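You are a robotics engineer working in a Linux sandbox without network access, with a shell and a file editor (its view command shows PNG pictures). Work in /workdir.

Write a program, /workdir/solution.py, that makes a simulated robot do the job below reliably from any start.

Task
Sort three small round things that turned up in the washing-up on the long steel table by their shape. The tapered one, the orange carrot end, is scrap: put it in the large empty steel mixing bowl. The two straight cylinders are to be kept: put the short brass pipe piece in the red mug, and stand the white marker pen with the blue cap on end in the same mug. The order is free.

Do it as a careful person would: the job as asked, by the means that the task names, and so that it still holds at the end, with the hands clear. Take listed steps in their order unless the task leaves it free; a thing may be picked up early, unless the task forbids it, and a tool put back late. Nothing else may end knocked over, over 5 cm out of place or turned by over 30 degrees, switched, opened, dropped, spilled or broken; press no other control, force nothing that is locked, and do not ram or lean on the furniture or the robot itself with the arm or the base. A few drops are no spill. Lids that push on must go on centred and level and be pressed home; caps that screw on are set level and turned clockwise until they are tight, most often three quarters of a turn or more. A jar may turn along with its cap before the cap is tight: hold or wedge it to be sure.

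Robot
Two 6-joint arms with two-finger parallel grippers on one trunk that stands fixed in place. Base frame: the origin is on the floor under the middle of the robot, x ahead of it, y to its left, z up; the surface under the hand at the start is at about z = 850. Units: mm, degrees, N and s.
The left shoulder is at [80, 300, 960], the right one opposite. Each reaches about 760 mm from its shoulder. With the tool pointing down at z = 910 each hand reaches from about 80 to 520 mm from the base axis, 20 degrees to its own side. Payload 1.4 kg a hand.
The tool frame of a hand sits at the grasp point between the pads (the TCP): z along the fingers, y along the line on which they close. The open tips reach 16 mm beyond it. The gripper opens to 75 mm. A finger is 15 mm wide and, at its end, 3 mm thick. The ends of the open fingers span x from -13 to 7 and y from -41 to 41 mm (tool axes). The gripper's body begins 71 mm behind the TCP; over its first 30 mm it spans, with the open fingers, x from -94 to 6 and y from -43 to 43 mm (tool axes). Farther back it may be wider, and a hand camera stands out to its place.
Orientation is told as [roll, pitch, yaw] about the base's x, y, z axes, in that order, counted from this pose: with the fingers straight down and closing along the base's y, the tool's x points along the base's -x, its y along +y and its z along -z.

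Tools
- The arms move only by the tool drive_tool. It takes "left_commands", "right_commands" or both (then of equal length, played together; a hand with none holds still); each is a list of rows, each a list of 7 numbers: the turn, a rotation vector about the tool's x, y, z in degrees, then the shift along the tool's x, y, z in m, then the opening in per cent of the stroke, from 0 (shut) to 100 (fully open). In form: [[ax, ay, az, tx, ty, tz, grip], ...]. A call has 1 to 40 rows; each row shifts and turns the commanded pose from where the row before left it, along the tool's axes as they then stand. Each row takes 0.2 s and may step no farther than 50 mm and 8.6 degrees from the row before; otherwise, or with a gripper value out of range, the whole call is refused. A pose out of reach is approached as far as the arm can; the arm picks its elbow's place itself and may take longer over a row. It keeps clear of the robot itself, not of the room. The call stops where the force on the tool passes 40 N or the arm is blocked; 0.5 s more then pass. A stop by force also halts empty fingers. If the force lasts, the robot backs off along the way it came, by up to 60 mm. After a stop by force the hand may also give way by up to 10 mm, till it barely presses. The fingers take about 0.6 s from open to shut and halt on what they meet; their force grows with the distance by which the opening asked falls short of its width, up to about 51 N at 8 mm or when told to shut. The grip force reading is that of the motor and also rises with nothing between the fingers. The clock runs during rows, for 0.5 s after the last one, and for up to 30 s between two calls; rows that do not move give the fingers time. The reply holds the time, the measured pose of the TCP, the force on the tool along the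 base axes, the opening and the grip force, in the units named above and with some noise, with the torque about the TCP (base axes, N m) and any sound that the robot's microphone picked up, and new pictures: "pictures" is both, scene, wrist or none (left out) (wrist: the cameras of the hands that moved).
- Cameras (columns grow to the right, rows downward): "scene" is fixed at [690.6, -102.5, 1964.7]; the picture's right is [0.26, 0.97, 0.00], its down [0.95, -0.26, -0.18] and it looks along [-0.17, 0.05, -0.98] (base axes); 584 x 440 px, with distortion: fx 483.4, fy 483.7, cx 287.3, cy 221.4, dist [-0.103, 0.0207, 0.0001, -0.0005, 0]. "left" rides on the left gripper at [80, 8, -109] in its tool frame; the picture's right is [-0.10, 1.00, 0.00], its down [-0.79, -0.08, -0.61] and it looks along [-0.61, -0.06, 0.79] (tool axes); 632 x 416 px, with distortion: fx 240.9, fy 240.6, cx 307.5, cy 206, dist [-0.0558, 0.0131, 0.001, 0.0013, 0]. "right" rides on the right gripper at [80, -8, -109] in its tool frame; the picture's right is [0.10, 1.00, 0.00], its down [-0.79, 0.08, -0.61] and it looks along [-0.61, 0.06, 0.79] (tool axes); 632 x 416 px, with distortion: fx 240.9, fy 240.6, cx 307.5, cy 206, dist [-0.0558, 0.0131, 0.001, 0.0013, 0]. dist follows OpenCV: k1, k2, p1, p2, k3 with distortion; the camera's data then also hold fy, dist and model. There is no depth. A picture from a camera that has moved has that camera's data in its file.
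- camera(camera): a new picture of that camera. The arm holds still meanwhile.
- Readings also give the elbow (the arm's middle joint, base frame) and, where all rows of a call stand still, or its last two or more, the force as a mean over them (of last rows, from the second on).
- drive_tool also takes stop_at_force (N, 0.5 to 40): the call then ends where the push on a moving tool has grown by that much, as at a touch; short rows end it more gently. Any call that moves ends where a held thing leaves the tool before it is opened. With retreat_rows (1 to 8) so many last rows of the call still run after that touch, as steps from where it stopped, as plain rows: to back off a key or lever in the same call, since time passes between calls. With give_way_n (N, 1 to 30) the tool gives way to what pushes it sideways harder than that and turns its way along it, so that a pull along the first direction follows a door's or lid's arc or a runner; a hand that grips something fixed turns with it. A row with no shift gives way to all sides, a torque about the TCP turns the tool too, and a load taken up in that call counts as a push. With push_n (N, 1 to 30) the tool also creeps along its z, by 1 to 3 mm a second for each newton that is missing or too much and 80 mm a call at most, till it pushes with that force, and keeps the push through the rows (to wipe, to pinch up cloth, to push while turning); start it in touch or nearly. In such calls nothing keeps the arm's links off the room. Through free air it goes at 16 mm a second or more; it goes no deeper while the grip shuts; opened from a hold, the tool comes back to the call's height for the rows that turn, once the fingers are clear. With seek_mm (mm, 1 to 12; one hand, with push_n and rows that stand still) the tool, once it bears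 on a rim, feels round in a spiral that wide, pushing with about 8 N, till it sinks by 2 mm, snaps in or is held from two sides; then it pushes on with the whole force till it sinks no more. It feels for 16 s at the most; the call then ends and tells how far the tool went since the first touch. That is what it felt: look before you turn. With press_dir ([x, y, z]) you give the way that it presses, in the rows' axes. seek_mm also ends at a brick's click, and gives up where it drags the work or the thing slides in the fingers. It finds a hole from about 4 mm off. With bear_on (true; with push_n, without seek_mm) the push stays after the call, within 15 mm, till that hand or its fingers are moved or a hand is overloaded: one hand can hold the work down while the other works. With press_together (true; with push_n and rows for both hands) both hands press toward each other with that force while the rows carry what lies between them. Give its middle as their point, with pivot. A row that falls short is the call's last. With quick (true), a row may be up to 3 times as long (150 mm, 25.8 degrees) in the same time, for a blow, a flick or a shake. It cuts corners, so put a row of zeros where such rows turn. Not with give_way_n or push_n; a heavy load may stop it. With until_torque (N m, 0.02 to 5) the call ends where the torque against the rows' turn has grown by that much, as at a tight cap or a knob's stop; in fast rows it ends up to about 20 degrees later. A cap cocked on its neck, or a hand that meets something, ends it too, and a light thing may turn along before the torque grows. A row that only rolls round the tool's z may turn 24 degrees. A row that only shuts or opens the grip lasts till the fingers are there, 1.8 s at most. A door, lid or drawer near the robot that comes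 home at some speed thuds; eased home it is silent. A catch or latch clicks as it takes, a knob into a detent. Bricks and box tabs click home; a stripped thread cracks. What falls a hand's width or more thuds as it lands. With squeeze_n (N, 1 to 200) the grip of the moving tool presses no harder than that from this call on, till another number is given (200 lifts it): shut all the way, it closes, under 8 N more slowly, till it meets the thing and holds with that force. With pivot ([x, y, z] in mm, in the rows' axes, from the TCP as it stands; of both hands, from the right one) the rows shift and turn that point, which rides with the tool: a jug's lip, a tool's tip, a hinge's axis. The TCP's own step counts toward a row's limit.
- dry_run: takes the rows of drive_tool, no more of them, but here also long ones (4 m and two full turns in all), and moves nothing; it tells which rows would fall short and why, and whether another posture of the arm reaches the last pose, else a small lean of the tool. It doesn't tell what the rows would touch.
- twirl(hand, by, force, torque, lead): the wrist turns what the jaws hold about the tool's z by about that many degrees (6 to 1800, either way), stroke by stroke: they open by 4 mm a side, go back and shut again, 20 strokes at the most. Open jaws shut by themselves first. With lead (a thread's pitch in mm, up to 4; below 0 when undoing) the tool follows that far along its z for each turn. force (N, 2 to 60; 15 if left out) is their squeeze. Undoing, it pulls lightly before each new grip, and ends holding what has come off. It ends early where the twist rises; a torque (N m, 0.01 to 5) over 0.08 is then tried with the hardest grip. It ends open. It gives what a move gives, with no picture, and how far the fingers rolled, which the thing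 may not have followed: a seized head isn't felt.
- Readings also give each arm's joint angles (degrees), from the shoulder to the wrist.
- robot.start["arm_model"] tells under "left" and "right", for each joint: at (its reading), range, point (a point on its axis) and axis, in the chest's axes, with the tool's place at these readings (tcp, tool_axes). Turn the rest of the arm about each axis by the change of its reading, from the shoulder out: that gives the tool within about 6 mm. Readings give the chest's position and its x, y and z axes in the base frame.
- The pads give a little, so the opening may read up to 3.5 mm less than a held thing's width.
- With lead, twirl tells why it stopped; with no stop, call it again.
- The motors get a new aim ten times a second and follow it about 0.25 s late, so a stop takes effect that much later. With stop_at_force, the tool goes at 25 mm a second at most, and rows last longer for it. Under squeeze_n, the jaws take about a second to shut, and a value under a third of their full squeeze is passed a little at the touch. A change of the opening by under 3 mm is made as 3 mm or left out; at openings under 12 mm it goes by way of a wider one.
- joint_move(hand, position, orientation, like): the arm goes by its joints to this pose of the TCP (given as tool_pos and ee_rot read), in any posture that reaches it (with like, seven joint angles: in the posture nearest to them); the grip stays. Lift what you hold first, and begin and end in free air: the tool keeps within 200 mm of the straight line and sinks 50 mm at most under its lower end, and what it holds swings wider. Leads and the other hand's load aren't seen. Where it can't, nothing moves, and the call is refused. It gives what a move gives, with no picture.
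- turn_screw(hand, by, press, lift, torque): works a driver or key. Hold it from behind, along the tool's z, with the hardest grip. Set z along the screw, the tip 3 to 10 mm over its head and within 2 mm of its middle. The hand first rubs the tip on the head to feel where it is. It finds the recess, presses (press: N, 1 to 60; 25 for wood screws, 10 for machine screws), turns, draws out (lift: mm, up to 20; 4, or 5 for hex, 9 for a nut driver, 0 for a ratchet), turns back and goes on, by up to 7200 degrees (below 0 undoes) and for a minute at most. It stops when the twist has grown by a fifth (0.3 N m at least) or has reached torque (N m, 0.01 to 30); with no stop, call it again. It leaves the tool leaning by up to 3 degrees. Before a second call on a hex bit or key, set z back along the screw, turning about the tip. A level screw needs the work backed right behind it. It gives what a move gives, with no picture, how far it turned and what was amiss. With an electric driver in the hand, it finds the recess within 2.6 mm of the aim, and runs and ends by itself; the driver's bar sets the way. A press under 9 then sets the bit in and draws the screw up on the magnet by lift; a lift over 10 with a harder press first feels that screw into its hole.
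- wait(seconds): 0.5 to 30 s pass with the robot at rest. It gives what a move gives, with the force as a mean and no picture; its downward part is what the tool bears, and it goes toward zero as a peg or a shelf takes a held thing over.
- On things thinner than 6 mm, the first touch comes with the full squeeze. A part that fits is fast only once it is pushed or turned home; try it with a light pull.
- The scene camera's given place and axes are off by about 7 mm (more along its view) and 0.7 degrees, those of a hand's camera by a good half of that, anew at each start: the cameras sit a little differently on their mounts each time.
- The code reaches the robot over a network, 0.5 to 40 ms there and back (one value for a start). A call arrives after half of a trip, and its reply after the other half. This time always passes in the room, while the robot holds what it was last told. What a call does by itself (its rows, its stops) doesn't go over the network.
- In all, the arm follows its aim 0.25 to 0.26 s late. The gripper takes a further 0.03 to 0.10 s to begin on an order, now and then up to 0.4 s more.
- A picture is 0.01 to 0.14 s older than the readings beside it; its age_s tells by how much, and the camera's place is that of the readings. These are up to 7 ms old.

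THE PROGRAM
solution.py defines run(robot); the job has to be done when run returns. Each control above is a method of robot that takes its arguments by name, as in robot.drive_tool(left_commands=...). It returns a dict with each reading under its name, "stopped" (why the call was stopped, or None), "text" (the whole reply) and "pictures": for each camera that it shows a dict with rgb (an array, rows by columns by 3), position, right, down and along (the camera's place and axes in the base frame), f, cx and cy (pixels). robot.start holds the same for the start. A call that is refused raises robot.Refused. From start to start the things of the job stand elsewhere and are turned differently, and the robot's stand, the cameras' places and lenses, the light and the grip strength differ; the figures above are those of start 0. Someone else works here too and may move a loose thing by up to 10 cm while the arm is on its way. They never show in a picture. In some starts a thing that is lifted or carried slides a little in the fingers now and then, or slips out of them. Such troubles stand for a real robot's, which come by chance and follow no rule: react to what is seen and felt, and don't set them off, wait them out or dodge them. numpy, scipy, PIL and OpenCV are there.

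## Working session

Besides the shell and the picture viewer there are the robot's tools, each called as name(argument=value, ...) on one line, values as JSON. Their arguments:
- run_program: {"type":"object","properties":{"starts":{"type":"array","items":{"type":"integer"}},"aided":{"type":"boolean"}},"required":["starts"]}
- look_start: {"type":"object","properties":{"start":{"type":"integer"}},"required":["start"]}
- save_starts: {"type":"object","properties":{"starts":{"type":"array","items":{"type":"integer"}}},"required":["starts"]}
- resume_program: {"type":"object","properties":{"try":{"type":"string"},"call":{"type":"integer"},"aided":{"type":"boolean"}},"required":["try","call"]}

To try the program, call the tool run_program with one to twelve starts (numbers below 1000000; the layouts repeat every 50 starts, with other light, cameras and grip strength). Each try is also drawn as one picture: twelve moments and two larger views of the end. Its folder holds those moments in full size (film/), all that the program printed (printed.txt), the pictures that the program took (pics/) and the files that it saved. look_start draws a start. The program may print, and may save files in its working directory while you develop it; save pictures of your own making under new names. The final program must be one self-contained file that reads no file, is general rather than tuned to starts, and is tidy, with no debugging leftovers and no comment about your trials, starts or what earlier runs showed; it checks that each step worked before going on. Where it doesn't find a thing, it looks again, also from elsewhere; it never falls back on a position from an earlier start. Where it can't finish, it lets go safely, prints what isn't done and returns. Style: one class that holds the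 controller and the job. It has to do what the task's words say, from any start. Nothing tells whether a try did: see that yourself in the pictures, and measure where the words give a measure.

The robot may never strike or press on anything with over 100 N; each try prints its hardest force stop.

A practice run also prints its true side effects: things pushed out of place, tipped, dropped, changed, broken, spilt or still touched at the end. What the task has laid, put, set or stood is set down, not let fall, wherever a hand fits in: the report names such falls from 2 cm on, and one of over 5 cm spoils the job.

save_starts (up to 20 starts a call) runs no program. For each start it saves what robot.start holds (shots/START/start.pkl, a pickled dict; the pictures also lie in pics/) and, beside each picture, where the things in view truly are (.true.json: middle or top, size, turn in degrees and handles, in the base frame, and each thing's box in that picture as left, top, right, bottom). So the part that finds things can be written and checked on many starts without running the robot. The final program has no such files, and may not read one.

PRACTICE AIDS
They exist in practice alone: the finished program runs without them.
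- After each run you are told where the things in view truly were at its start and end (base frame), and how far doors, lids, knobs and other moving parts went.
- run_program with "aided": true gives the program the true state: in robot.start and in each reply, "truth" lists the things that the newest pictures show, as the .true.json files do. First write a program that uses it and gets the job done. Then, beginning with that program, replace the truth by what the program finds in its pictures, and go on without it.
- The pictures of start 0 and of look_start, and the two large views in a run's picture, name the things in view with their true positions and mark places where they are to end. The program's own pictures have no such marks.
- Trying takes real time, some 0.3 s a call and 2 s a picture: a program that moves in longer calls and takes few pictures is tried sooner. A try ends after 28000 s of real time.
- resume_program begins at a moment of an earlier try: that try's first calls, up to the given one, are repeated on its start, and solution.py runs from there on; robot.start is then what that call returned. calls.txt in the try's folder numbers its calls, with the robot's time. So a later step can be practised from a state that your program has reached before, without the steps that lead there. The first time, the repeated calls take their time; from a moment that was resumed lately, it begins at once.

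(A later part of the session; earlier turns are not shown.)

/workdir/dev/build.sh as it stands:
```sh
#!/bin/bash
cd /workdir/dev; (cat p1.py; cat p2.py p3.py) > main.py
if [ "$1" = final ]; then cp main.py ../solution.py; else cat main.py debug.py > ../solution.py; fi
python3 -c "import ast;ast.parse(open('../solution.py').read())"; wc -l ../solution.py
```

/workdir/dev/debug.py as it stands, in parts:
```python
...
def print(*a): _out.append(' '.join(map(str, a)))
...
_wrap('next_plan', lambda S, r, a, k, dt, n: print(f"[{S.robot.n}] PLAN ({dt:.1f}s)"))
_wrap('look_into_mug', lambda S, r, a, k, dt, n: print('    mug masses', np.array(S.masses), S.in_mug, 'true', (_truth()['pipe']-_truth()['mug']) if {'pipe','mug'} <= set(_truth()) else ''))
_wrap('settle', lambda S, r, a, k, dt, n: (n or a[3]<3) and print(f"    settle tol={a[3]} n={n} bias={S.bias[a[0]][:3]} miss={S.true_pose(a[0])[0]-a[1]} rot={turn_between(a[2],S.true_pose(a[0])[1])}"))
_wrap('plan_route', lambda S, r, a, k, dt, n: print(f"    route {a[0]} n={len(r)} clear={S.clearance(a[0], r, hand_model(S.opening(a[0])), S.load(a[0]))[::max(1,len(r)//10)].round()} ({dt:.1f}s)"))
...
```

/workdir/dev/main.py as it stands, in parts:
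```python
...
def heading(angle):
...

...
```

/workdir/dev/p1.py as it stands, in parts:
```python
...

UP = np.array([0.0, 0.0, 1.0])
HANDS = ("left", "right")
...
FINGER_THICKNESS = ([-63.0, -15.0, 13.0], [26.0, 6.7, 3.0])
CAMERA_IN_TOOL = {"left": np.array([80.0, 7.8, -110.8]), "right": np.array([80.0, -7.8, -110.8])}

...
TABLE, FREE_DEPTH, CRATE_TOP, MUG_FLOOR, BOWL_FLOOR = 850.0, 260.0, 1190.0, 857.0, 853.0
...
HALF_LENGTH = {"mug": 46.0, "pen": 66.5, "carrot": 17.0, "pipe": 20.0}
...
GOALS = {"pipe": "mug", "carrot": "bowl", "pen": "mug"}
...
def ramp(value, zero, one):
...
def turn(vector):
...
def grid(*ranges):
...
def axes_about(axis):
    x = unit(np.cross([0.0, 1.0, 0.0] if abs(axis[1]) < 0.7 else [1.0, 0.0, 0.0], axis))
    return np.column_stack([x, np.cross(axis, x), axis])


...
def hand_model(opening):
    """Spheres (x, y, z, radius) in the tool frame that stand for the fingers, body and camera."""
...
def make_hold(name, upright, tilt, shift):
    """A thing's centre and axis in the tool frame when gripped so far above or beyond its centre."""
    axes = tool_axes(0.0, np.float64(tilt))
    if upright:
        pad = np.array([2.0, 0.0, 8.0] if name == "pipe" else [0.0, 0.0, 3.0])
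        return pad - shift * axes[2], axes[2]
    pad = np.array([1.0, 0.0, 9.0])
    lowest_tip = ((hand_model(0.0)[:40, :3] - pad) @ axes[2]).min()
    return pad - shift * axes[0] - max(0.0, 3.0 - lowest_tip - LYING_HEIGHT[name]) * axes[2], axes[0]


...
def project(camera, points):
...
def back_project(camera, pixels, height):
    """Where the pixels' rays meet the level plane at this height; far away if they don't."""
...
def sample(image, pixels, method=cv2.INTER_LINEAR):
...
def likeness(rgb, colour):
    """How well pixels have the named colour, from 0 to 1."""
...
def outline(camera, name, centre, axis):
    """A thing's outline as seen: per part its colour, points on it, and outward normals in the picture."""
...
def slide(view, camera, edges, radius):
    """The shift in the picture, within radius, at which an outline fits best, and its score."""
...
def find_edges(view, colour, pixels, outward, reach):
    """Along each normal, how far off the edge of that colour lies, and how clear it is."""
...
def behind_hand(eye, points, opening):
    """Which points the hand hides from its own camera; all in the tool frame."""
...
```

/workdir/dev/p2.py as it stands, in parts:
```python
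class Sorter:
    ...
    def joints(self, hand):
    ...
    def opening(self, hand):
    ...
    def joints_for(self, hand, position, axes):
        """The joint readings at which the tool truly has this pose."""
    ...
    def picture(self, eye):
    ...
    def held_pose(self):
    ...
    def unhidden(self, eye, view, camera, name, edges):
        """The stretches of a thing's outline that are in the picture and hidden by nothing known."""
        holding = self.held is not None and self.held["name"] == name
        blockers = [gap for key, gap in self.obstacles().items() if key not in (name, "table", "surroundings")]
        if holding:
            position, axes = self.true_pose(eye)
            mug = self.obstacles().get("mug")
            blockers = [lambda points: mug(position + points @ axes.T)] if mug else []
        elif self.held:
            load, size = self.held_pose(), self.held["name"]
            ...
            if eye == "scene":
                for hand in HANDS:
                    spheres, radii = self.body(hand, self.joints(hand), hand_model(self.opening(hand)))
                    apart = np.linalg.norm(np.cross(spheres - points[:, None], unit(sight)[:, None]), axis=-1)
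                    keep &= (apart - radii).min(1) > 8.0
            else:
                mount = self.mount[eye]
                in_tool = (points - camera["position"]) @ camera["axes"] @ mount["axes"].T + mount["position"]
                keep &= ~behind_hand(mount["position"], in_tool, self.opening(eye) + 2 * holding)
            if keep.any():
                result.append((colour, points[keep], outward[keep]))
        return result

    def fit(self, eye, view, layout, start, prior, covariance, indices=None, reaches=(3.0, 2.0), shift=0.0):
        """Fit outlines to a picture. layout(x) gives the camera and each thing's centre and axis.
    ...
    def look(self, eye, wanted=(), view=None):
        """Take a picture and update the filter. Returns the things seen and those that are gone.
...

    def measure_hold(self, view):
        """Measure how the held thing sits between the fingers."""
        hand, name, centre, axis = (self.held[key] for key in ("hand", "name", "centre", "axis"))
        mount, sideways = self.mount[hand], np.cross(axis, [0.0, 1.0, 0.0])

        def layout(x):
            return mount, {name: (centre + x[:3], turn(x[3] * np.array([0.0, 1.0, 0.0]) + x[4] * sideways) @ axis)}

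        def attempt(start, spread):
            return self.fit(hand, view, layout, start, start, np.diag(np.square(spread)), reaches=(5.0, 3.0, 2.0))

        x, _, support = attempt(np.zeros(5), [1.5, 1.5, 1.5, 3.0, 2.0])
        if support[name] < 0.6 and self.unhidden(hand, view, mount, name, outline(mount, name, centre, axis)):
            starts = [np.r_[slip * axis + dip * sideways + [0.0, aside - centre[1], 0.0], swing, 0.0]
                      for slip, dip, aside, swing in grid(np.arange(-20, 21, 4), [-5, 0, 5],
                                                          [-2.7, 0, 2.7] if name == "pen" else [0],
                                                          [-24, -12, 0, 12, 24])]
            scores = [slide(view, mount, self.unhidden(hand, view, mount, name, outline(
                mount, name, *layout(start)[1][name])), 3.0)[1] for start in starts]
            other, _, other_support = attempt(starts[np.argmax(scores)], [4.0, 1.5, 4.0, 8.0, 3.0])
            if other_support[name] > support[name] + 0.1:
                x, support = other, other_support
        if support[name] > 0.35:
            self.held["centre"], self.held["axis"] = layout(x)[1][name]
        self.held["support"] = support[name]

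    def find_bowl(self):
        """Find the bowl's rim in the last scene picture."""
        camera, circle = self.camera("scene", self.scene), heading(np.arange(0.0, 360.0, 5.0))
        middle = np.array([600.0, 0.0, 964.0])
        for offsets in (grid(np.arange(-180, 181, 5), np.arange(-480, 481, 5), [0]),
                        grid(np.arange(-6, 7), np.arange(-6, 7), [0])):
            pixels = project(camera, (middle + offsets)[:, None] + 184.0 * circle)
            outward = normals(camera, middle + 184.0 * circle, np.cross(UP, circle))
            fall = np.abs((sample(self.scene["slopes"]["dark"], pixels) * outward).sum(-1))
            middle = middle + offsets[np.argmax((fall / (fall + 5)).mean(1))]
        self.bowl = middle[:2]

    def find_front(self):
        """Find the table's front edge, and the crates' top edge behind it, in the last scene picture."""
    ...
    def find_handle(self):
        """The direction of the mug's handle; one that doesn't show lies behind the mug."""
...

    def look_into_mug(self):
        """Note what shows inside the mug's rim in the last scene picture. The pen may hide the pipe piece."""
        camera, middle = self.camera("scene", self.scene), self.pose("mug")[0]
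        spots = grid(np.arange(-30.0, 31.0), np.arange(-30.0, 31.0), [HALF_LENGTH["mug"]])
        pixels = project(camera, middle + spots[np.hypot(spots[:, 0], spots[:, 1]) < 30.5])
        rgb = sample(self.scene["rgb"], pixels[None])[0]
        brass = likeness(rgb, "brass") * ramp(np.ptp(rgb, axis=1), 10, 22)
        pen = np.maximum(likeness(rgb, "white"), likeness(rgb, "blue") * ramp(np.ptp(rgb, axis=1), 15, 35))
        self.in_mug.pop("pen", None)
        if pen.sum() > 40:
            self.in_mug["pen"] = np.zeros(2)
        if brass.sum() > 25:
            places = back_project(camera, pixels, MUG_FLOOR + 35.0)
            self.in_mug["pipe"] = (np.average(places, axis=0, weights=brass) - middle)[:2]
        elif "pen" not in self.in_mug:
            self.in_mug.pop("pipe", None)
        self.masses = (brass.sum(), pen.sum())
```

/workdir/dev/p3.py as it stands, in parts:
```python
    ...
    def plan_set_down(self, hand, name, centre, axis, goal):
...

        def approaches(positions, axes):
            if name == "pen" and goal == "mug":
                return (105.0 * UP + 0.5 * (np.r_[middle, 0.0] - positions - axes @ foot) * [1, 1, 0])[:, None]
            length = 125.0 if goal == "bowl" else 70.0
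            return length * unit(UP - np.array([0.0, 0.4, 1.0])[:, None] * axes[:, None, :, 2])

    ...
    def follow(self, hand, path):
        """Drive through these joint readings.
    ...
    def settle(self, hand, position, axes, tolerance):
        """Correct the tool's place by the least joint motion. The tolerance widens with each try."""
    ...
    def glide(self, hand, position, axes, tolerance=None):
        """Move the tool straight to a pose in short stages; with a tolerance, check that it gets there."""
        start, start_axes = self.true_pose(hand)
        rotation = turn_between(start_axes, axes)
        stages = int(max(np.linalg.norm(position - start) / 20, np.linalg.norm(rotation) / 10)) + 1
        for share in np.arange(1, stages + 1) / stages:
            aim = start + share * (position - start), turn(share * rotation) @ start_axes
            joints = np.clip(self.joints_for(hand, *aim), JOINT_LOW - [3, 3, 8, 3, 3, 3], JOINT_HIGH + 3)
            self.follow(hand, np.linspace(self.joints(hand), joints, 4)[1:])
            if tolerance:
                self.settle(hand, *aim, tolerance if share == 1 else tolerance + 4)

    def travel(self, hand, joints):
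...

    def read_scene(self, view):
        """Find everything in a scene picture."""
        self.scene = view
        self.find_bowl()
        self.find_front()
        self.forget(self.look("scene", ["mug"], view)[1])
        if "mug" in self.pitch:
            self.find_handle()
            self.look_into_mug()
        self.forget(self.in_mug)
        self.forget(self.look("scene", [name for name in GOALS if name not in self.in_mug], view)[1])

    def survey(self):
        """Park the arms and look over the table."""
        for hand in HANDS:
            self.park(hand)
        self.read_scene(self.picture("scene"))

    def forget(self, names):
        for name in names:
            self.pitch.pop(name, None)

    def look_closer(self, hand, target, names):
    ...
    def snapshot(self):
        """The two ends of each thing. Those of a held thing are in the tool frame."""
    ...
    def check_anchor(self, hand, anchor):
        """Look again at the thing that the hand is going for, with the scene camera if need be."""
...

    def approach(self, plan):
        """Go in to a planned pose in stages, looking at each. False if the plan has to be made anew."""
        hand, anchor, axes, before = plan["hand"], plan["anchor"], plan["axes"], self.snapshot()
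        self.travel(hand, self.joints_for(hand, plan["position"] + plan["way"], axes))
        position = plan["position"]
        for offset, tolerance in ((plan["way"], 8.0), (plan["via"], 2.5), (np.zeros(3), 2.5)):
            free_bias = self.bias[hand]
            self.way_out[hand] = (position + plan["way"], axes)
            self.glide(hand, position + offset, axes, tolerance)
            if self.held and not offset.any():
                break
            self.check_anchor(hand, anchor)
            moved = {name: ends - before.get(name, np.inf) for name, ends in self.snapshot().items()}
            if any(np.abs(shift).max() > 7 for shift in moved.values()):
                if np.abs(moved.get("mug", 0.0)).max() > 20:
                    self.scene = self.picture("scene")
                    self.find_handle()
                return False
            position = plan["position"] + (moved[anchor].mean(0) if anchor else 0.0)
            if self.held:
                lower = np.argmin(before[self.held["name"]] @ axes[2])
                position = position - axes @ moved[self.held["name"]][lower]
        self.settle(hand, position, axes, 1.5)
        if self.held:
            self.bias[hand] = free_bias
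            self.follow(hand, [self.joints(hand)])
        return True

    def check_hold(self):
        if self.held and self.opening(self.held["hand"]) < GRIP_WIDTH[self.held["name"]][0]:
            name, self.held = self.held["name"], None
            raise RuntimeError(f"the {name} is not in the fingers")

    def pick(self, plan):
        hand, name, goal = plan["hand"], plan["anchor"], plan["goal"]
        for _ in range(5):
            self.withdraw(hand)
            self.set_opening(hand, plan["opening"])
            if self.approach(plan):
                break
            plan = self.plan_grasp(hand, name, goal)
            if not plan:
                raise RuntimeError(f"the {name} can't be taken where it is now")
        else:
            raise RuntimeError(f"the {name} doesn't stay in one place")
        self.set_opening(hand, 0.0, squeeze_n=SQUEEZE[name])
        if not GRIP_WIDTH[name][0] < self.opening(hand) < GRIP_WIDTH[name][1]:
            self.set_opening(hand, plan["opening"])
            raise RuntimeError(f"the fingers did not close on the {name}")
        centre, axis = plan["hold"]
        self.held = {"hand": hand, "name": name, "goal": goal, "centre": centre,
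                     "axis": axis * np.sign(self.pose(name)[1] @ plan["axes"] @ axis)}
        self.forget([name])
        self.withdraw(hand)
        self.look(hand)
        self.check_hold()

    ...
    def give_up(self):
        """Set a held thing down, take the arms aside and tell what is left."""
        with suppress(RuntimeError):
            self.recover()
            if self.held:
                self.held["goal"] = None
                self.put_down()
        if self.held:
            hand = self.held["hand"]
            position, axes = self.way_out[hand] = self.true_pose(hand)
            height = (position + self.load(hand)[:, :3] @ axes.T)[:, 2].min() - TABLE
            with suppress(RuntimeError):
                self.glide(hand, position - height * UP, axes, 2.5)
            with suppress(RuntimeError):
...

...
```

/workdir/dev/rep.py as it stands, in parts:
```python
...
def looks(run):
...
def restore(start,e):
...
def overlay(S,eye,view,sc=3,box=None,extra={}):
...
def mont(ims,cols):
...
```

View /workdir/dev/m1.png

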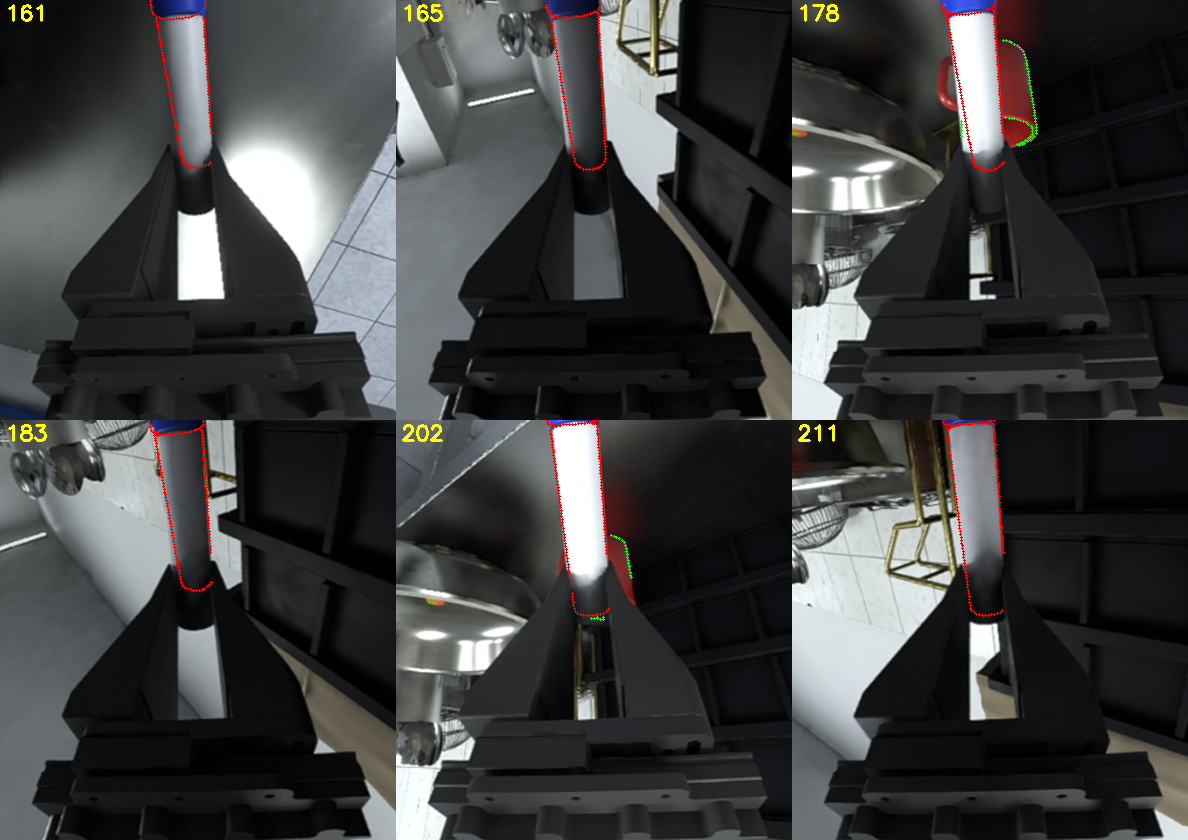

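```bash
cd /workdir/dev && python3 - <<'E'
def sub(s,a,b):
    assert s.count(a)==1,(a[:60],s.count(a))
    return s.replace(a,b)
def cut(s,a,b,new):
    i=s.index(a); j=s.index(b,i) if b else len(s)
    return s[:i]+new+s[j:]
s=open('p1.py').read()
s=sub(s,'UP = np.array([0.0, 0.0, 1.0])','ACROSS, UP = np.array([0.0, 1.0, 0.0]), np.array([0.0, 0.0, 1.0])')
s=sub(s,'CAMERA_IN_TOOL = {','PAD = np.array([1.0, 0.0, 9.0])\nCAMERA_IN_TOOL = {')
s=sub(s,'''    pad = np.array([1.0, 0.0, 9.0])
    lowest_tip = ((hand_model(0.0)[:40, :3] - pad) @ axes[2]).min()
    return pad - shift''','''    lowest_tip = ((hand_model(0.0)[:40, :3] - PAD) @ axes[2]).min()
    return PAD - shift''')
s=sub(s,'np.cross([0.0, 1.0, 0.0] if abs(axis[1]) < 0.7 else [1.0, 0.0, 0.0], axis)','np.cross(ACROSS if abs(axis[1]) < 0.7 else UP, axis)')
open('p1.py','w').write(s)
s=open('p2.py').read()
s=cut(s,'    def measure_hold','    def find_bowl','''    def measure_hold(self, view):
        """Measure how the held thing sits between the fingers. It counts as slipped only on clear evidence."""
        hand, name, (centre, axis) = self.held["hand"], self.held["name"], self.held["grasp"]
        mount, normal = self.mount[hand], np.cross(axis, ACROSS)
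        pivot = centre + (PAD - centre) @ axis * axis

        def layout(x):
            slip, aside, dip, swing, skew = x
            turned = turn(swing * ACROSS + skew * normal)
            offset = turned @ (centre - pivot + slip * axis + dip * normal)
            return mount, {name: (pivot + offset + aside * ACROSS, turned @ axis)}

        def best_shift(x):
            edges = self.unhidden(hand, view, mount, name, outline(mount, name, *layout(x)[1][name]))
            return slide(view, mount, edges, 6.0)

        def attempt(start, spread):
            x, _, support = self.fit(hand, view, layout, start, start, np.diag(np.square(spread)),
                                     reaches=(4.0, 3.0, 2.0), shift=best_shift(start)[0])
            return layout(x)[1][name], support[name]

        pose, support = attempt(np.zeros(5), [1.5, 2.0, 0.5, 0.4, 1.0])
        if support < 0.6:
            starts = grid(np.arange(-20, 21, 5), [0], [-5, 0, 5], np.arange(-48, 49, 8), [0])
            scores = [best_shift(x)[1] - 0.001 * np.abs(x).sum() for x in starts]
            other, other_support = attempt(starts[np.argmax(scores)], [4.0, 2.0, 2.0, 6.0, 1.0])
            if other_support > max(support + 0.2, 0.55):
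                pose, support, self.held["grasp"] = other, other_support, other
        if support > 0.35:
            self.held["centre"], self.held["axis"] = pose
        self.held["support"] = support

''')
s=sub(s,'''                keep &= ~behind_hand(mount["position"], in_tool, self.opening(eye) + 2 * holding)
''','''                keep &= ~behind_hand(mount["position"], in_tool, self.opening(eye) + 2 * holding)
            if holding and colour == "white":
                keep &= np.linalg.norm(points - PAD, axis=1) > 28.0
''')
s=sub(s,'''        """The stretches of a thing's outline that are in the picture and hidden by nothing known."""''','''        """The stretches of a thing's outline that are in the picture, hidden by nothing known and not in shadow."""''')
s=cut(s,'    def look_into_mug',None,'''    def look_into_mug(self):
        """What shows inside the mug's rim in the last scene picture, and how far off its axis.

        Brass has more green than blue even in the red light there.
        """
        camera, middle = self.camera("scene", self.scene), self.pose("mug")[0]
        spots = grid(np.arange(-30.0, 31.0), np.arange(-30.0, 31.0), [HALF_LENGTH["mug"]])
        pixels = project(camera, middle + spots[np.hypot(spots[:, 0], spots[:, 1]) < 30.5])
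        rgb, shown = sample(self.scene["rgb"], pixels[None])[0], {}
        brass = (rgb[:, 1] - rgb[:, 2]) / (rgb[:, 0] + 30)
        pen = np.maximum(likeness(rgb, "white"), likeness(rgb, "blue") * ramp(np.ptp(rgb, axis=1), 15, 35))
        strongest = np.percentile(brass, 96)
        if strongest > 0.085:
            places, weights = back_project(camera, pixels, MUG_FLOOR + 35.0), np.maximum(brass - 0.7 * strongest, 0.0)
            shown["pipe"] = (np.average(places, axis=0, weights=weights) - middle)[:2]
        if pen.sum() > 30:
            shown["pen"] = np.zeros(2)
        self.masses = (100 * strongest, pen.sum())
        return shown
''')
open('p2.py','w').write(s)
s=open('p3.py').read()
s=cut(s,'    def read_scene','    def survey','''    def read_scene(self, view):
        """Find everything in a scene picture.

        A pipe piece that was let go inside the mug may be hidden there; it counts as in it unless it shows elsewhere.
        """
        self.scene, shown = view, {}
        self.find_bowl()
        self.find_front()
        self.forget(self.look("scene", ["mug"], view)[1])
        if "mug" in self.pitch:
            self.find_handle()
            shown = self.look_into_mug()
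        if "pen" in shown and "pipe" in self.in_mug:
            shown.setdefault("pipe", self.in_mug["pipe"])
        self.forget(shown)
        seen, gone = self.look("scene", [name for name in GOALS if name not in shown], view)
        self.forget(gone)
        if "pipe" in self.in_mug and "pipe" not in seen:
            shown.setdefault("pipe", self.in_mug["pipe"])
        self.in_mug = shown

''')
s=sub(s,'''        self.held = {"hand": hand, "name": name, "goal": goal, "centre": centre,
                     "axis": axis * np.sign(self.pose(name)[1] @ plan["axes"] @ axis)}
''','''        axis = axis * np.sign(self.pose(name)[1] @ plan["axes"] @ axis)
        self.held = {"hand": hand, "name": name, "goal": goal, "grasp": (centre, axis), "centre": centre, "axis": axis}
''')
s=cut(s,'    def approach','    def check_hold','''    def approach(self, plan):
        """Go in to a planned pose in stages, looking on the way. False if the plan has to be made anew."""
        hand, anchor, axes, before = plan["hand"], plan["anchor"], plan["axes"], self.snapshot()
        self.travel(hand, self.joints_for(hand, plan["position"] + plan["way"], axes))
        position = plan["position"]
        stages = [(plan["way"], 8.0), (plan["via"], 2.5)] + ([] if self.held else [(np.zeros(3), 2.5)])
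        for offset, tolerance in stages:
            self.way_out[hand] = (position + plan["way"], axes)
            self.glide(hand, position + offset, axes, tolerance)
            self.check_anchor(hand, anchor)
            moved = {name: ends - before.get(name, np.inf) for name, ends in self.snapshot().items()}
            if any(np.abs(shift).max() > 7 for shift in moved.values()):
                if np.abs(moved.get("mug", 0.0)).max() > 20:
                    self.scene = self.picture("scene")
                    self.find_handle()
                return False
            position = plan["position"] + (moved[anchor].mean(0) if anchor else 0.0)
            if self.held:
                lower = np.argmin(before[self.held["name"]] @ axes[2])
                position = position - axes @ moved[self.held["name"]][lower]
        if self.held:
            self.lower(hand, position, axes, 2.0 if (self.held["name"], anchor) == ("pipe", "mug") else 6.0)
        else:
            self.settle(hand, position, axes, 1.5)
        return True

    def lower(self, hand, position, axes, tolerance):
        """Bring a held thing down to its place, then stop pressing, so that the hand stays put when it opens."""
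        free_bias = self.bias[hand]
        self.glide(hand, position, axes, tolerance)
        self.bias[hand] = free_bias
        self.follow(hand, [self.joints(hand)])

''')
s=sub(s,'self.glide(hand, position - height * UP, axes, 2.5)','self.lower(hand, position - height * UP, axes, 6.0)')
s=sub(s,'self.settle(hand, *aim, tolerance if share == 1 else tolerance + 4)','self.settle(hand, *aim, tolerance if share == 1 else max(tolerance, 6.5))')
open('p3.py','w').write(s)
s=open('debug.py').read()
s=sub(s,"np.array(S.masses), S.in_mug,","np.array(S.masses), r,")
s=sub(s,"(n or a[3]<3) and","(n>1 or a[3]<2.1) and")
open('debug.py','w').write(s)
E
./build.sh; cat > th.py <<'E'
# replay held looks with the hold of the grasp as reference
exec(open('rep.py').read().split("if __name__")[0])
which=sys.argv[1]
for run in sys.argv[2:]:
    start,E=looks(run); ref=None
    for i in E:
        S,view=restore(start,E[i]); eye=E[i][0]['eye']
        if not S.held: ref=None; continue
        if S.held['name']!=which or eye=='scene': continue
        if ref is None: ref=S.held.get('grasp',(S.held['centre'],S.held['axis'])); print(run,'ref',ref[0],100*ref[1],S.opening(eye))
        S.held['grasp']=ref; S.measure_hold(view); m=S.mount[eye]; o=''
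        for col,pts,out in S.unhidden(eye,view,m,which,outline(m,which,S.held['centre'],S.held['axis'])):
            off,cl=find_edges(view,col,project(m,pts),out,3.); side=np.abs(out[:,0])>.8; w=cl*side
            if w.sum()>.5: o+=f" {col} {np.average(off*((pts-m['position'])@m['axes'][:,2])/m['f'],weights=w):+.2f}mm({w.sum():.0f})"
        print('  ',i,'d',S.held['centre']-ref[0],100*(S.held['axis']-ref[1]),'sup %.2f'%S.held['support'],'SLIP' if S.held['grasp'] is not ref else '',o)
E
python3 th.py pen 009_start4 011_start0 011_start1 011_start2 011_start3 | cut -c1-140
```

```text
1473 ../solution.py
009_start4 ref [42.8  0.  22.6] [-95.1   0.  -30.9] 23.1
   172 d [ 4.3 -1.3  1.4] [0.  1.4 0. ] sup 0.35   blue +0.04mm(19) white +0.12mm(13)
   176 d [ 4.2 -3.8  1.2] [-0.   2.9  0.2] sup 0.83   blue -0.01mm(16) white +0.12mm(84)
   186 d [ 4.  -3.5  1.1] [-0.   2.   0.1] sup 0.80   blue +0.02mm(16) white +0.16mm(70)
   194 d [ 3.8 -3.1  0.9] [-0.1  1.4  0.2] sup 0.83   blue +0.11mm(14) white +0.28mm(83)
   200 d [ 3.7 -3.2  1.1] [-0.   1.6  0.1] sup 0.72   blue +0.05mm(14) white +0.20mm(60)
   205 d [ 3.8 -3.   1. ] [-0.1  1.6  0.2] sup 0.79   blue -0.16mm(16) white +0.25mm(73)
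   211 d [ 3.7 -3.   1.1] [-0.   1.7  0.1] sup 0.72   blue -0.14mm(16) white +0.20mm(47)
   218 d [ 3.5 -3.1  1.2] [0.  1.8 0. ] sup 0.60   blue -0.06mm(17) white +0.05mm(43)
   223 d [ 3.5 -3.1  1.1] [0.  1.6 0. ] sup 0.52   blue -0.12mm(17) white +0.02mm(27)
   231 d [ 3.4 -2.9  1.1] [0.  1.9 0. ] sup 0.42   blue -0.02mm(17) white +0.09mm(22)
   237 d [ 3.  -2.8 -0.2] [-3.5  0.4 14.3] sup 0.32   blue +0.16mm(15) white -0.02mm(10)
   249 d [ 3.7 -2.7  0.9] [-0.1  0.8  0.2] sup 0.81   blue +0.07mm(13) white +0.32mm(83)
   254 d [ 3.7 -2.7  1. ] [-0.   0.7  0.1] sup 0.76   blue +0.08mm(13) white +0.27mm(55)
   262 d [ 3.4 -2.7 -1. ] [-3.5  0.  14.1] sup 0.27   blue +0.26mm(11)
011_start0 ref [42.8  0.  22.6] [95.1 -0.  30.9] 17.0
   161 d [-0.7  1.1 -0.2] [-0.   1.5  0. ] sup 0.54   blue +0.09mm(19) white -0.06mm(25)
   165 d [-0.9  0.7 -0.4] [ 0.   0.3 -0.1] sup 0.51   blue +0.51mm(40) white +0.05mm(12)
   178 d [0.2 0.7 0. ] [ 0.   0.4 -0.1] sup 0.85   blue +0.37mm(36) white -0.18mm(44)
   183 d [0.7 1.1 0.1] [ 0.   0.1 -0.1] sup 0.52   blue +0.39mm(30) white +0.01mm(10)
   188 d [0.8 1.3 0.2] [ 0.   0.1 -0. ] sup 0.36   blue +0.67mm(7) white +0.57mm(20)
   202 d [1.1 0.7 0.3] [ 0.   0.3 -0. ] sup 0.74   blue -0.01mm(35) white -0.15mm(35)
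   206 d [0.9 0.8 0.2] [ 0.   0.4 -0.1] sup 0.70   blue +0.15mm(30) white -0.26mm(35)
   211 d [0.6 0.8 0.3] [-0.  0.  0.] sup 0.70   blue +0.12mm(19) white -0.30mm(49)
011_start1 ref [44.   0.  18.1] [-97.8   0.  -20.8] 22.6
   149 d [ 0.1 -1.8  0. ] [ 0.   0.5 -0. ] sup 0.38   blue -0.07mm(15) white -0.03mm(28)
   154 d [ 0.2 -1.9 -0.1] [-0.   0.5  0.1] sup 0.63   blue +0.03mm(21) white +0.17mm(47)
   159 d [ 4.5 -1.8 -0.1] [-1.8 -0.3 12.5] sup 0.82 SLIP  blue +0.32mm(19) white -0.01mm(38)
   182 d [ 0.6 -1.8 -0.1] [-0.   0.1  0.1] sup 0.71   blue +0.09mm(15) white +0.19mm(56)
   186 d [ 0.1 -1.7 -0.2] [-0.  -0.1  0.2] sup 0.64   blue +0.09mm(14) white +0.15mm(69)
   191 d [ 0.1 -1.7 -0.2] [-0.  -0.1  0.2] sup 0.65   blue +0.11mm(14) white +0.15mm(67)
011_start2 ref [ 2.4  0.  10.2] [ 66.9   0.  -74.3] 16.6
   138 d [ 1.9  0.2 -0.7] [0.7 0.2 0.6] sup 0.57   blue -0.21mm(21) white -1.56mm(2) white +0.32mm(2)
   142 d [ 1.1 -0.2  3.1] [-0.   0.6 -0. ] sup 0.69 SLIP  blue +0.15mm(18) white -0.27mm(3) white +0.05mm(1)
   146 d [ 1.2 -0.2  3.1] [-0.1  0.6 -0.1] sup 0.69 SLIP  blue +0.12mm(17) white -0.26mm(3) white +0.03mm(1)
011_start2 ref [41.2  0.  26.9] [-91.4   0.  -40.7] 22.8
   175 d [ 0.3 -1.7  0.2] [ 0.   0.6 -0. ] sup 0.45   blue +0.28mm(22) white -0.70mm(22)
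   180 d [ 0.7 -1.5  0.4] [ 0.  -0.8 -0.1] sup 0.79   blue -0.15mm(18) white -0.13mm(64)
   184 d [ 0.7 -1.5  0.4] [ 0.  -0.6 -0.1] sup 0.77   blue -0.20mm(21) white -0.15mm(62)
011_start2 ref [44.   0.  18.1] [-97.8   0.  -20.8] 22.5
   221 d [-0.2 -2.5  0. ] [ 0.   1.6 -0. ] sup 0.49   blue -0.04mm(15) white -0.06mm(40)
   225 d [-0.2 -2.2 -0.1] [-0.   0.8  0. ] sup 0.44   blue -0.17mm(15) white +0.08mm(30)
   230 d [-0.2 -2.2 -0.1] [-0.   0.8  0. ] sup 0.46   blue -0.16mm(15) white +0.08mm(29)
011_start3 ref [42.8  0.  22.6] [95.1 -0.  30.9] 17.0
   464 d [ 0.   0.1 -0. ] [ 0. -0. -0.] sup 0.50   blue +0.17mm(32) white -0.02mm(7)
   468 d [ 0.2 -0.  -0.1] [ 0.   0.2 -0.1] sup 0.66   blue +0.05mm(24) white +0.16mm(46)
   480 d [ 0.1 -0.2  0. ] [ 0.  -0.4 -0. ] sup 0.67   blue +0.04mm(23) white +0.08mm(41)
   484 d [ 1.2 -0.2  0.2] [ 0.   0.1 -0.1] sup 0.72   blue +0.08mm(20) white +0.16mm(49)
   489 d [ 0.2 -0.2 -0.1] [ 0.  -0.2 -0.1] sup 0.69   blue +0.04mm(16) white +0.17mm(46)
   499 d [ 0.2 -0.2 -0. ] [ 0.   0.2 -0.1] sup 0.68   blue +0.04mm(24) white +0.12mm(48)
   503 d [ 0.3 -0.2 -0. ] [ 0.   0.  -0.1] sup 0.68   blue +0.02mm(23) white +0.16mm(43)
   508 d [ 0.1 -0.2 -0.1] [ 0.  -0.1 -0.1] sup 0.71   blue +0.07mm(12) white +0.18mm(39)
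   525 d [ 0.2 -0.2 -0. ] [ 0.  -0.1 -0.1] sup 0.66   blue +0.07mm(24) white +0.13mm(47)
   530 d [ 0.  -0.4 -0. ] [ 0.  -0.2 -0. ] sup 0.48   blue +0.01mm(26) white +0.00mm(8)
   534 d [ 0.1 -0.3 -0. ] [ 0. -0. -0.] sup 0.54   blue +0.03mm(23) white +0.05mm(11)Traceback (most recent call last):
  File "<stdin>", line 140, in <module>
  File "<stdin>", line 2, in sub
AssertionError: ('self.settle(hand, *aim, tolerance if share == 1 else toleran', 0)
```

```bash
cd /workdir/dev && grep -n "def glide" -A14 p3.py; grep -n "def lower\|\"grasp\"\|def read_scene" p3.py; ls -la p3.py debug.py p2.py
```

```text
316:    def glide(self, hand, position, axes, tolerance=None):
317-        """Move the tool straight to a pose in short stages; with a tolerance, check that it gets there."""
318-        start, start_axes = self.true_pose(hand)
319-        rotation = turn_between(start_axes, axes)
320-        stages = int(max(np.linalg.norm(position - start) / 20, np.linalg.norm(rotation) / 10)) + 1
321-        for share in np.arange(1, stages + 1) / stages:
322-            aim = start + share * (position - start), turn(share * rotation) @ start_axes
323-            joints = np.clip(self.joints_for(hand, *aim), JOINT_LOW - [3, 3, 8, 3, 3, 3], JOINT_HIGH + 3)
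324-            self.follow(hand, np.linspace(self.joints(hand), joints, 4)[1:])
325-            if tolerance:
326-                self.settle(hand, *aim, tolerance if share == 1 else tolerance + 4)
327-
328-    def travel(self, hand, joints):
329-        self.withdraw(hand)
330-        if np.abs(joints - self.joints(hand)).max() > 2:
351:    def read_scene(self, view):
-rw-r--r-- 1 agent agent  3950 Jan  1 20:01 debug.py
-rw-r--r-- 1 agent agent 22067 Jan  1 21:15 p2.py
-rw-r--r-- 1 agent agent 32821 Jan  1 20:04 p3.py
```

```bash
cd /workdir/dev && cat > ed.py <<'E'
def sub(s,a,b):
    assert s.count(a)==1,(a[:60],s.count(a))
    return s.replace(a,b)
def cut(s,a,b,new):
    assert s.count(a)==1,(a[:60],s.count(a))
    i=s.index(a); j=s.index(b,i) if b else len(s)
    return s[:i]+new+s[j:]
E
python3 - <<'E'
from ed import *
s=open('p3.py').read()
s=cut(s,'    def read_scene','    def survey','''    def read_scene(self, view):
        """Find everything in a scene picture.

        A pipe piece that was let go inside the mug may be hidden there; it counts as in it unless it shows elsewhere.
        """
        self.scene, shown = view, {}
        self.find_bowl()
        self.find_front()
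        self.forget(self.look("scene", ["mug"], view)[1])
        if "mug" in self.pitch:
            self.find_handle()
            shown = self.look_into_mug()
        if "pen" in shown and "pipe" in self.in_mug:
            shown.setdefault("pipe", self.in_mug["pipe"])
        self.forget(shown)
        seen, gone = self.look("scene", [name for name in GOALS if name not in shown], view)
        self.forget(gone)
        if "pipe" in self.in_mug and "pipe" not in seen:
            shown.setdefault("pipe", self.in_mug["pipe"])
        self.in_mug = shown

''')
s=sub(s,'''        self.held = {"hand": hand, "name": name, "goal": goal, "centre": centre,
                     "axis": axis * np.sign(self.pose(name)[1] @ plan["axes"] @ axis)}
''','''        axis = axis * np.sign(self.pose(name)[1] @ plan["axes"] @ axis)
        self.held = {"hand": hand, "name": name, "goal": goal, "grasp": (centre, axis), "centre": centre, "axis": axis}
''')
s=cut(s,'    def approach(self','    def check_hold','''    def approach(self, plan):
        """Go in to a planned pose in stages, looking on the way. False if the plan has to be made anew."""
        hand, anchor, axes, before = plan["hand"], plan["anchor"], plan["axes"], self.snapshot()
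        self.travel(hand, self.joints_for(hand, plan["position"] + plan["way"], axes))
        position = plan["position"]
        stages = [(plan["way"], 8.0), (plan["via"], 2.5)] + ([] if self.held else [(np.zeros(3), 2.5)])
        for offset, tolerance in stages:
            self.way_out[hand] = (position + plan["way"], axes)
            self.glide(hand, position + offset, axes, tolerance)
            self.check_anchor(hand, anchor)
            moved = {name: ends - before.get(name, np.inf) for name, ends in self.snapshot().items()}
            if any(np.abs(shift).max() > 7 for shift in moved.values()):
                if np.abs(moved.get("mug", 0.0)).max() > 20:
                    self.scene = self.picture("scene")
                    self.find_handle()
                return False
            position = plan["position"] + (moved[anchor].mean(0) if anchor else 0.0)
            if self.held:
                lower = np.argmin(before[self.held["name"]] @ axes[2])
                position = position - axes @ moved[self.held["name"]][lower]
        if self.held:
            self.lower(hand, position, axes, 2.0 if (self.held["name"], anchor) == ("pipe", "mug") else 6.0)
        else:
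            self.settle(hand, position, axes, 1.5)
        return True

    def lower(self, hand, position, axes, tolerance):
        """Bring a held thing down to its place, then stop pressing, so that the hand stays put when it opens."""
        free_bias = self.bias[hand]
        self.glide(hand, position, axes, tolerance)
        self.bias[hand] = free_bias
        self.follow(hand, [self.joints(hand)])

''')
s=sub(s,'self.glide(hand, position - height * UP, axes, 2.5)','self.lower(hand, position - height * UP, axes, 6.0)')
s=sub(s,'self.settle(hand, *aim, tolerance if share == 1 else tolerance + 4)','self.settle(hand, *aim, tolerance if share == 1 else max(tolerance, 6.5))')
open('p3.py','w').write(s)
s=open('debug.py').read()
s=sub(s,"np.array(S.masses), S.in_mug,","np.array(S.masses), r,")
s=sub(s,"(n or a[3]<3) and","(n>1 or a[3]<2.1) and")
open('debug.py','w').write(s)
E
./build.sh; cat > th2.py <<'E'
exec(open('rep.py').read().split("if __name__")[0])
ims=[]
for a in sys.argv[1:]:
    if '_' in a: start,E=looks(a); continue
    i,j=map(int,a.split(':')); S0,_=restore(start,E[j]); S,view=restore(start,E[i]); eye=E[i][0]['eye']
    S.held['grasp']=S0.held.get('grasp',(S0.held['centre'],S0.held['axis'])); old=S.fit
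    def fit(*p,**k):
        r=old(*p,**k); print(i,p[3],k['shift'],'->',r[0],r[2]); return r
    S.fit=fit; S.measure_hold(view); im=overlay(S,eye,view,2,(230,60,170,240)); cv2.putText(im,a,(5,20),0,.7,(0,255,255),2); ims.append(im)
mont(ims,4)
E
python3 th2.py 011_start1 159:149 149:149 011_start2 138:138 142:138
```

```text
1487 ../solution.py
159 [0. 0. 0. 0. 0.] [-4.5 -1.5] -> [-0.1 -1.7  0.1  0.   0.3] {'pen': np.float64(0.5884078746264221)}
159 [ 0.  0. -5.  8.  0.] [-4.5 -6. ] -> [-4.2 -2.  -5.1  7.3 -0.2] {'pen': np.float64(0.8217828948844761)}
149 [0. 0. 0. 0. 0.] [-4.5 -6. ] -> [-0.1 -1.6 -0.  -0.   0.3] {'pen': np.float64(0.37686843170232215)}
149 [ -5.   0.  -5. -16.   0.] [-3. -3.] -> [ -6.5  -1.5  -5.1 -17.   -0. ] {'pen': np.float64(0.5370494465982814)}
138 [0. 0. 0. 0. 0.] [ 0.  -4.5] -> [ 1.8  0.2  0.9 -0.5  0.1] {'pen': np.float64(0.5697582103441811)}
138 [0. 0. 5. 0. 0.] [0.  4.5] -> [ 0.9 -0.1  2.5  0.3  0.3] {'pen': np.float64(0.7272608910911198)}
142 [0. 0. 0. 0. 0.] [ 0. -6.] -> [ 1.8 -0.4  0.7 -0.4  0.5] {'pen': np.float64(0.4863103237123505)}
142 [-5.  0.  5.  0.  0.] [0. 3.] -> [-1.6 -0.2  3.   0.   0.3] {'pen': np.float64(0.6929536995182567)}
```

View /workdir/dev/m1.png

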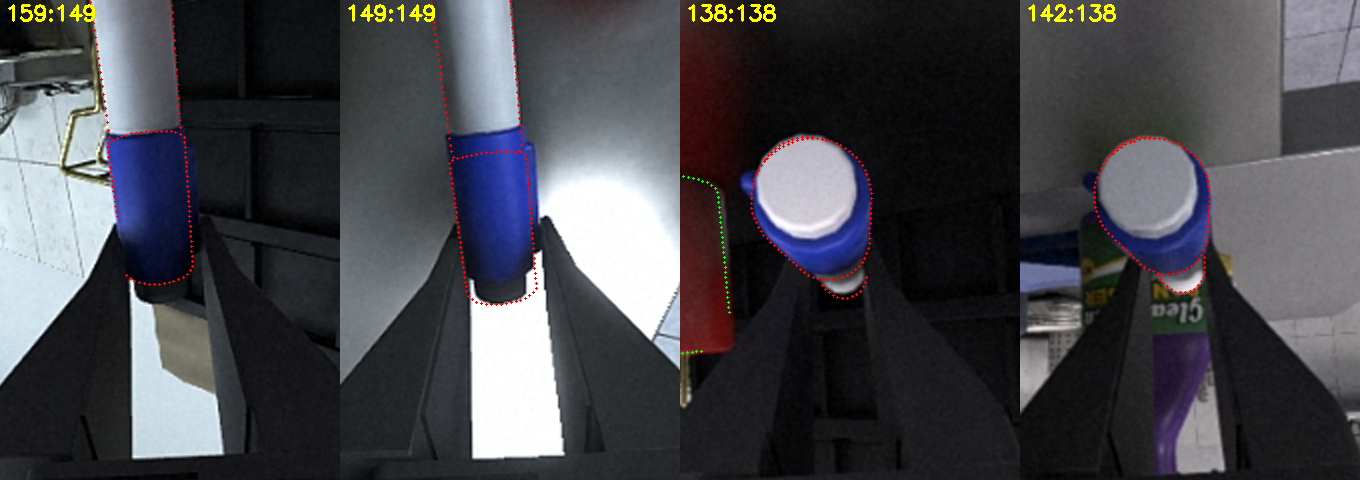

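```bash
cd /workdir/dev && python3 - <<'E'
from ed import *
s=open('p2.py').read()
s=cut(s,'        def best_shift(x):','        if support > 0.35:','''        def best_shift(x, radius):
            edges = self.unhidden(hand, view, mount, name, outline(mount, name, *layout(x)[1][name]))
            return slide(view, mount, edges, radius)

        def attempt(start, spread, radius):
            x, _, support = self.fit(hand, view, layout, start, start, np.diag(np.square(spread)),
                                     reaches=(4.0, 3.0, 2.0), shift=best_shift(start, radius)[0])
            return support[name], layout(x)[1][name]

        support, pose = max((attempt(np.array([slip, 0.0, 0.0, 0.0, 0.0]), [3.0, 2.0, 1.5, 0.6, 1.0], 7.0)
                             for slip in (0.0, -5.0, 5.0)), key=lambda result: result[0])
        if support < 0.55:
            starts = grid(np.arange(-20, 21, 5), [0], [-5, 0, 5], np.arange(-48, 49, 8), [0])
            scores = [best_shift(x, 6.0)[1] - 0.001 * np.abs(x).sum() for x in starts]
            other_support, other = attempt(starts[np.argmax(scores)], [4.0, 2.0, 2.0, 6.0, 1.0], 6.0)
            if other_support > max(support + 0.2, 0.55):
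                support, pose, self.held["grasp"] = other_support, other, other
''')
open('p2.py','w').write(s)
s=open('th.py').read()
s=cut(s,"        for col,pts,out in S.unhidden","        print('  '","""        T=E[i][3]; key={'pen':'marker pen','pipe':'brass nipple','carrot':'carrot end'}[which]
        if 'mug' in T: off=S.pose('mug')[0]-T['mug']['centre']+17*heading(float(T['mug']['yaw']))
        if key in T: o=f"err {S.held_pose()[0]-T[key]['centre']-off}"
""").replace("start,E=looks(run); ref=None","start,E=looks(run); ref=None; off=0")
open('th.py','w').write(s)
E
./build.sh; (python3 th.py pen 011_start0 011_start1 011_start2 > a.txt & (python3 th.py pipe 009_start4 011_start0 011_start1 011_start2 011_start3;python3 th.py carrot 011_start0 011_start1 011_start2 011_start3) > b.txt; wait); cat a.txt b.txt | cut -c1-140
```

```text
1488 ../solution.py
011_start0 ref [42.8  0.  22.6] [95.1 -0.  30.9] 17.0
   161 d [-0.8  1.  -0.3] [-0.   1.5 -0. ] sup 0.55  err [ 2.6  4.1 -3.4]
   165 d [-0.9  0.8 -1.1] [ 0.1  0.  -0.3] sup 0.59  err [-0.4  3.  -3.2]
   178 d [ 0.3  0.7 -0.2] [ 0.1  0.3 -0.2] sup 0.85  err [-2.7  2.6 -1.7]
   183 d [ 0.9  1.2 -0.4] [ 0.1 -0.  -0.2] sup 0.56  err [-1.2  4.5 -4. ]
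   188 d [0.9 1.3 0.3] [ 0.   0.1 -0. ] sup 0.35  err [ 0.3  5.1 -5.5]
   202 d [4.2 0.7 1.4] [ 0.   0.3 -0. ] sup 0.81  err [-1.8  3.7  0.1]
   206 d [3.8 0.8 0.9] [ 0.   0.4 -0.1] sup 0.73  err [-2.3  5.  -1.9]
   211 d [3.8 0.8 2.2] [-0.1  0.1  0.2] sup 0.74  err [-2.3  1.5 -2.7]
011_start1 ref [44.   0.  18.1] [-97.8   0.  -20.8] 22.6
   149 d [ 6.  -1.9  1.6] [-0.   0.5  0. ] sup 0.55  err [ 0.2  4.3 -1.8]
   154 d [ 6.4 -1.9  0.8] [-0.1  0.5  0.3] sup 0.81  err [-0.7 -1.2  4.6]
   159 d [ 6.2 -2.   1.1] [-0.   0.6  0.2] sup 0.81  err [-0.7 -3.   4.3]
   182 d [ 6.4 -1.8  0.5] [-0.1  0.1  0.3] sup 0.86  err [ 1.7 -3.3  0.4]
   186 d [ 6.4 -1.7  0.3] [-0.1 -0.1  0.3] sup 0.82  err [0.4 0.1 3.1]
   191 d [ 6.3 -1.7  0.3] [-0.1 -0.1  0.3] sup 0.84  err [ 0.4 -3.2  2.6]
011_start2 ref [ 2.4  0.  10.2] [ 66.9   0.  -74.3] 16.6
   138 d [ 2.4 -0.1  0.6] [-0.1  0.6 -0.1] sup 0.73  err [3.  2.6 0.4]
   142 d [ 2.  -0.2  1.1] [-0.2  0.6 -0.2] sup 0.69  err [-3.2  1.5  0.4]
   146 d [ 1.1 -0.2  2.6] [0.1 0.6 0.1] sup 0.71  err [-2.6  3.9 -0.3]
011_start2 ref [41.2  0.  26.9] [-91.4   0.  -40.7] 22.8
   175 d [ 1.3 -1.7  0.1] [ 0.   0.7 -0.1] sup 0.44  err [-1.4  1.   1.3]
   180 d [ 1.2 -1.5  0.7] [ 0.1 -0.8 -0.1] sup 0.81  err [ 1.5 -2.8 -1.3]
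   184 d [ 1.1 -1.5  0.8] [ 0.1 -0.6 -0.1] sup 0.79  err [ 1.4 -2.1 -1. ]
011_start2 ref [44.   0.  18.1] [-97.8   0.  -20.8] 22.5
   221 d [-0.3 -2.5  0.3] [ 0.   1.6 -0. ] sup 0.50  err [0.3 3.4 0.4]
   225 d [-0.6 -2.2 -0. ] [-0.   0.8  0. ] sup 0.44  err [-1.   1.4  1. ]
   230 d [-0.2 -2.1 -0.2] [-0.   0.8  0. ] sup 0.46  err [-0.2  3.2  1.7]
009_start4 ref [12.4  0.  19.5] [-66.9   0.  -74.3] 21.6
   61 d [ 0.1  0.  -1.1] [-0.1 -0.4  0.1] sup 0.76  err [ 2.1  2.7 -0.1]
   69 d [ 0.4  0.  -0.4] [-0.   0.1  0. ] sup 0.60  err [ 3.4 -0.   7.8]
   74 d [ 2.7 -0.2  2.6] [ 0.  0. -0.] sup 0.39  err [-0.1 -1.8 -5. ]
   88 d [ 0.4 -0.1 -0.5] [-0.   0.1  0. ] sup 0.61  err [ 1.4  2.2 -1.7]
   91 d [ 3.  -0.4  3.3] [-0.  0.  0.] sup 0.38  err [ 0.6 -0.7 -5. ]
   95 d [ 0.4 -0.  -0.4] [-0.2  0.2  0.2] sup 0.00  err [ 0.7 -0.5 -0.5]
011_start0 ref [14.5  0.  17.1] [-80.9   0.  -58.8] 21.5
   59 d [-2.3  0.4 -1.1] [ 0.  -0.2 -0.1] sup 0.53  err [ 1.6  3.6 -0.1]
   63 d [-2.4  0.1 -1.1] [ 0.1 -0.3 -0.1] sup 0.56  err [1.2 1.3 4.6]
   68 d [-2.5 -0.1 -1. ] [ 1.5 -1.9 -1.9] sup 0.32  err [-1.  -0.2  0.8]
   74 d [-2.3  0.2 -1.2] [ 0.  -0.1 -0.1] sup 0.57  err [-1.2  1.  -1.3]
   78 d [-2.3  0.2 -1.1] [ 0.  -0.1 -0.1] sup 0.60  err [-1.2 -0.3  0.3]
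   83 d [-3.  -0.3  0.3] [ 5.  -0.7 -6.3] sup 0.29  err [ 0.6 -0.9 -1. ]
011_start1 ref [12.4  0.  19.5] [-66.9   0.  -74.3] 21.8
   63 d [-1.2 -0.  -1.3] [ 0.   0.1 -0. ] sup 0.80  err [ 1.4 -2.4  0.8]
   66 d [-1.1  0.3 -1.9] [-0.  -0.1  0. ] sup 0.84  err [ 2.7  0.9 -0.8]
   70 d [-1.3  0.4 -1.7] [ 0.   0.1 -0. ] sup 0.56  err [-1.1 -0.4  0.1]
011_start2 ref [13.5  0.  18.4] [-74.3   0.  -66.9] 21.6
   57 d [-0.3 -0.7  0.4] [ 0.1 -0.1 -0.1] sup 0.59  err [ 0.2  2.3 -0.2]
   61 d [-0.2 -0.4 -0.2] [ 0.  -0.1 -0. ] sup 0.59  err [-2.6 -2.9  1.7]
   64 d [-0.4 -0.6  0.2] [ 1.8 -0.8 -2. ] sup 0.30  err [1.  2.4 0.4]
011_start3 ref [14.5  0.  17.1] [-80.9   0.  -58.8] 21.1
   59 d [ 0.8 -0.7  1.2] [ 0.1 -0.1 -0.1] sup 0.66  err [0. 3. 0.]
   62 d [ 0.8 -0.6  0.9] [ 0.  -0.1 -0.1] sup 0.65  err [1.6 0.8 4.6]
   65 d [ 1.5 -0.5  1.1] [ 0.  0. -0.] sup 0.47  err [-2.   2.  -1.5]
011_start0 ref [ 3.7  0.  11.2] [-40.7   0.  -91.4] 32.5
   115 d [-0.7  0.4 -2. ] [ 0.1 -0.2 -0. ] sup 0.67  err [-1.7  1.5  0.1]
   119 d [0.7 0.  0.2] [ 0.1 -0.3 -0. ] sup 0.78  err [-0.3  1.4 -2. ]
   125 d [ 0.1 -0.1  1.3] [-0.  -0.6  0. ] sup 0.81  err [ 0.6  2.7 -2.1]
011_start1 ref [6.7 0.  9. ] [-74.3   0.  -66.9] 34.0
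   102 d [0. 0. 0.] [0. 0. 0.] sup 0.32  err [0.5 2.7 1.2]
   106 d [ 0.1  1.1 -0.5] [-0.  -0.1  0. ] sup 0.39  err [ 1.3  1.8 -1. ]
   112 d [-0.3  1.4 -0.7] [-0.  -0.2  0. ] sup 0.43  err [ 2.6  2.  -1. ]
011_start2 ref [2.2 0.  5. ] [-74.3   0.  -66.9] 31.7
   95 d [2.3 0.2 1.5] [-0.  -0.2  0. ] sup 0.63  err [ 0.2  3.1 -1.1]
   99 d [2.4 0.2 1.8] [-0.  -0.3  0. ] sup 0.61  err [ 4.   3.  -6.6]
   105 d [2.3 0.4 1.5] [-0.  -0.3  0. ] sup 0.63  err [ 3.5  2.9 -5.8]
011_start3 ref [6.7 0.  9. ] [-74.3   0.  -66.9] 33.7
   125 d [0.7 1.2 0.8] [ 0.  -0.2 -0. ] sup 0.51  err [-3.1  3.3  1.4]
   129 d [0.8 1.  0.6] [-0.  -0.2  0. ] sup 0.51  err [-2.4 -1.2  0.8]
   136 d [ 0.4  1.1 -0.2] [-0.  -0.2  0. ] sup 0.54  err [-3.4 -3.6  1.6]
```

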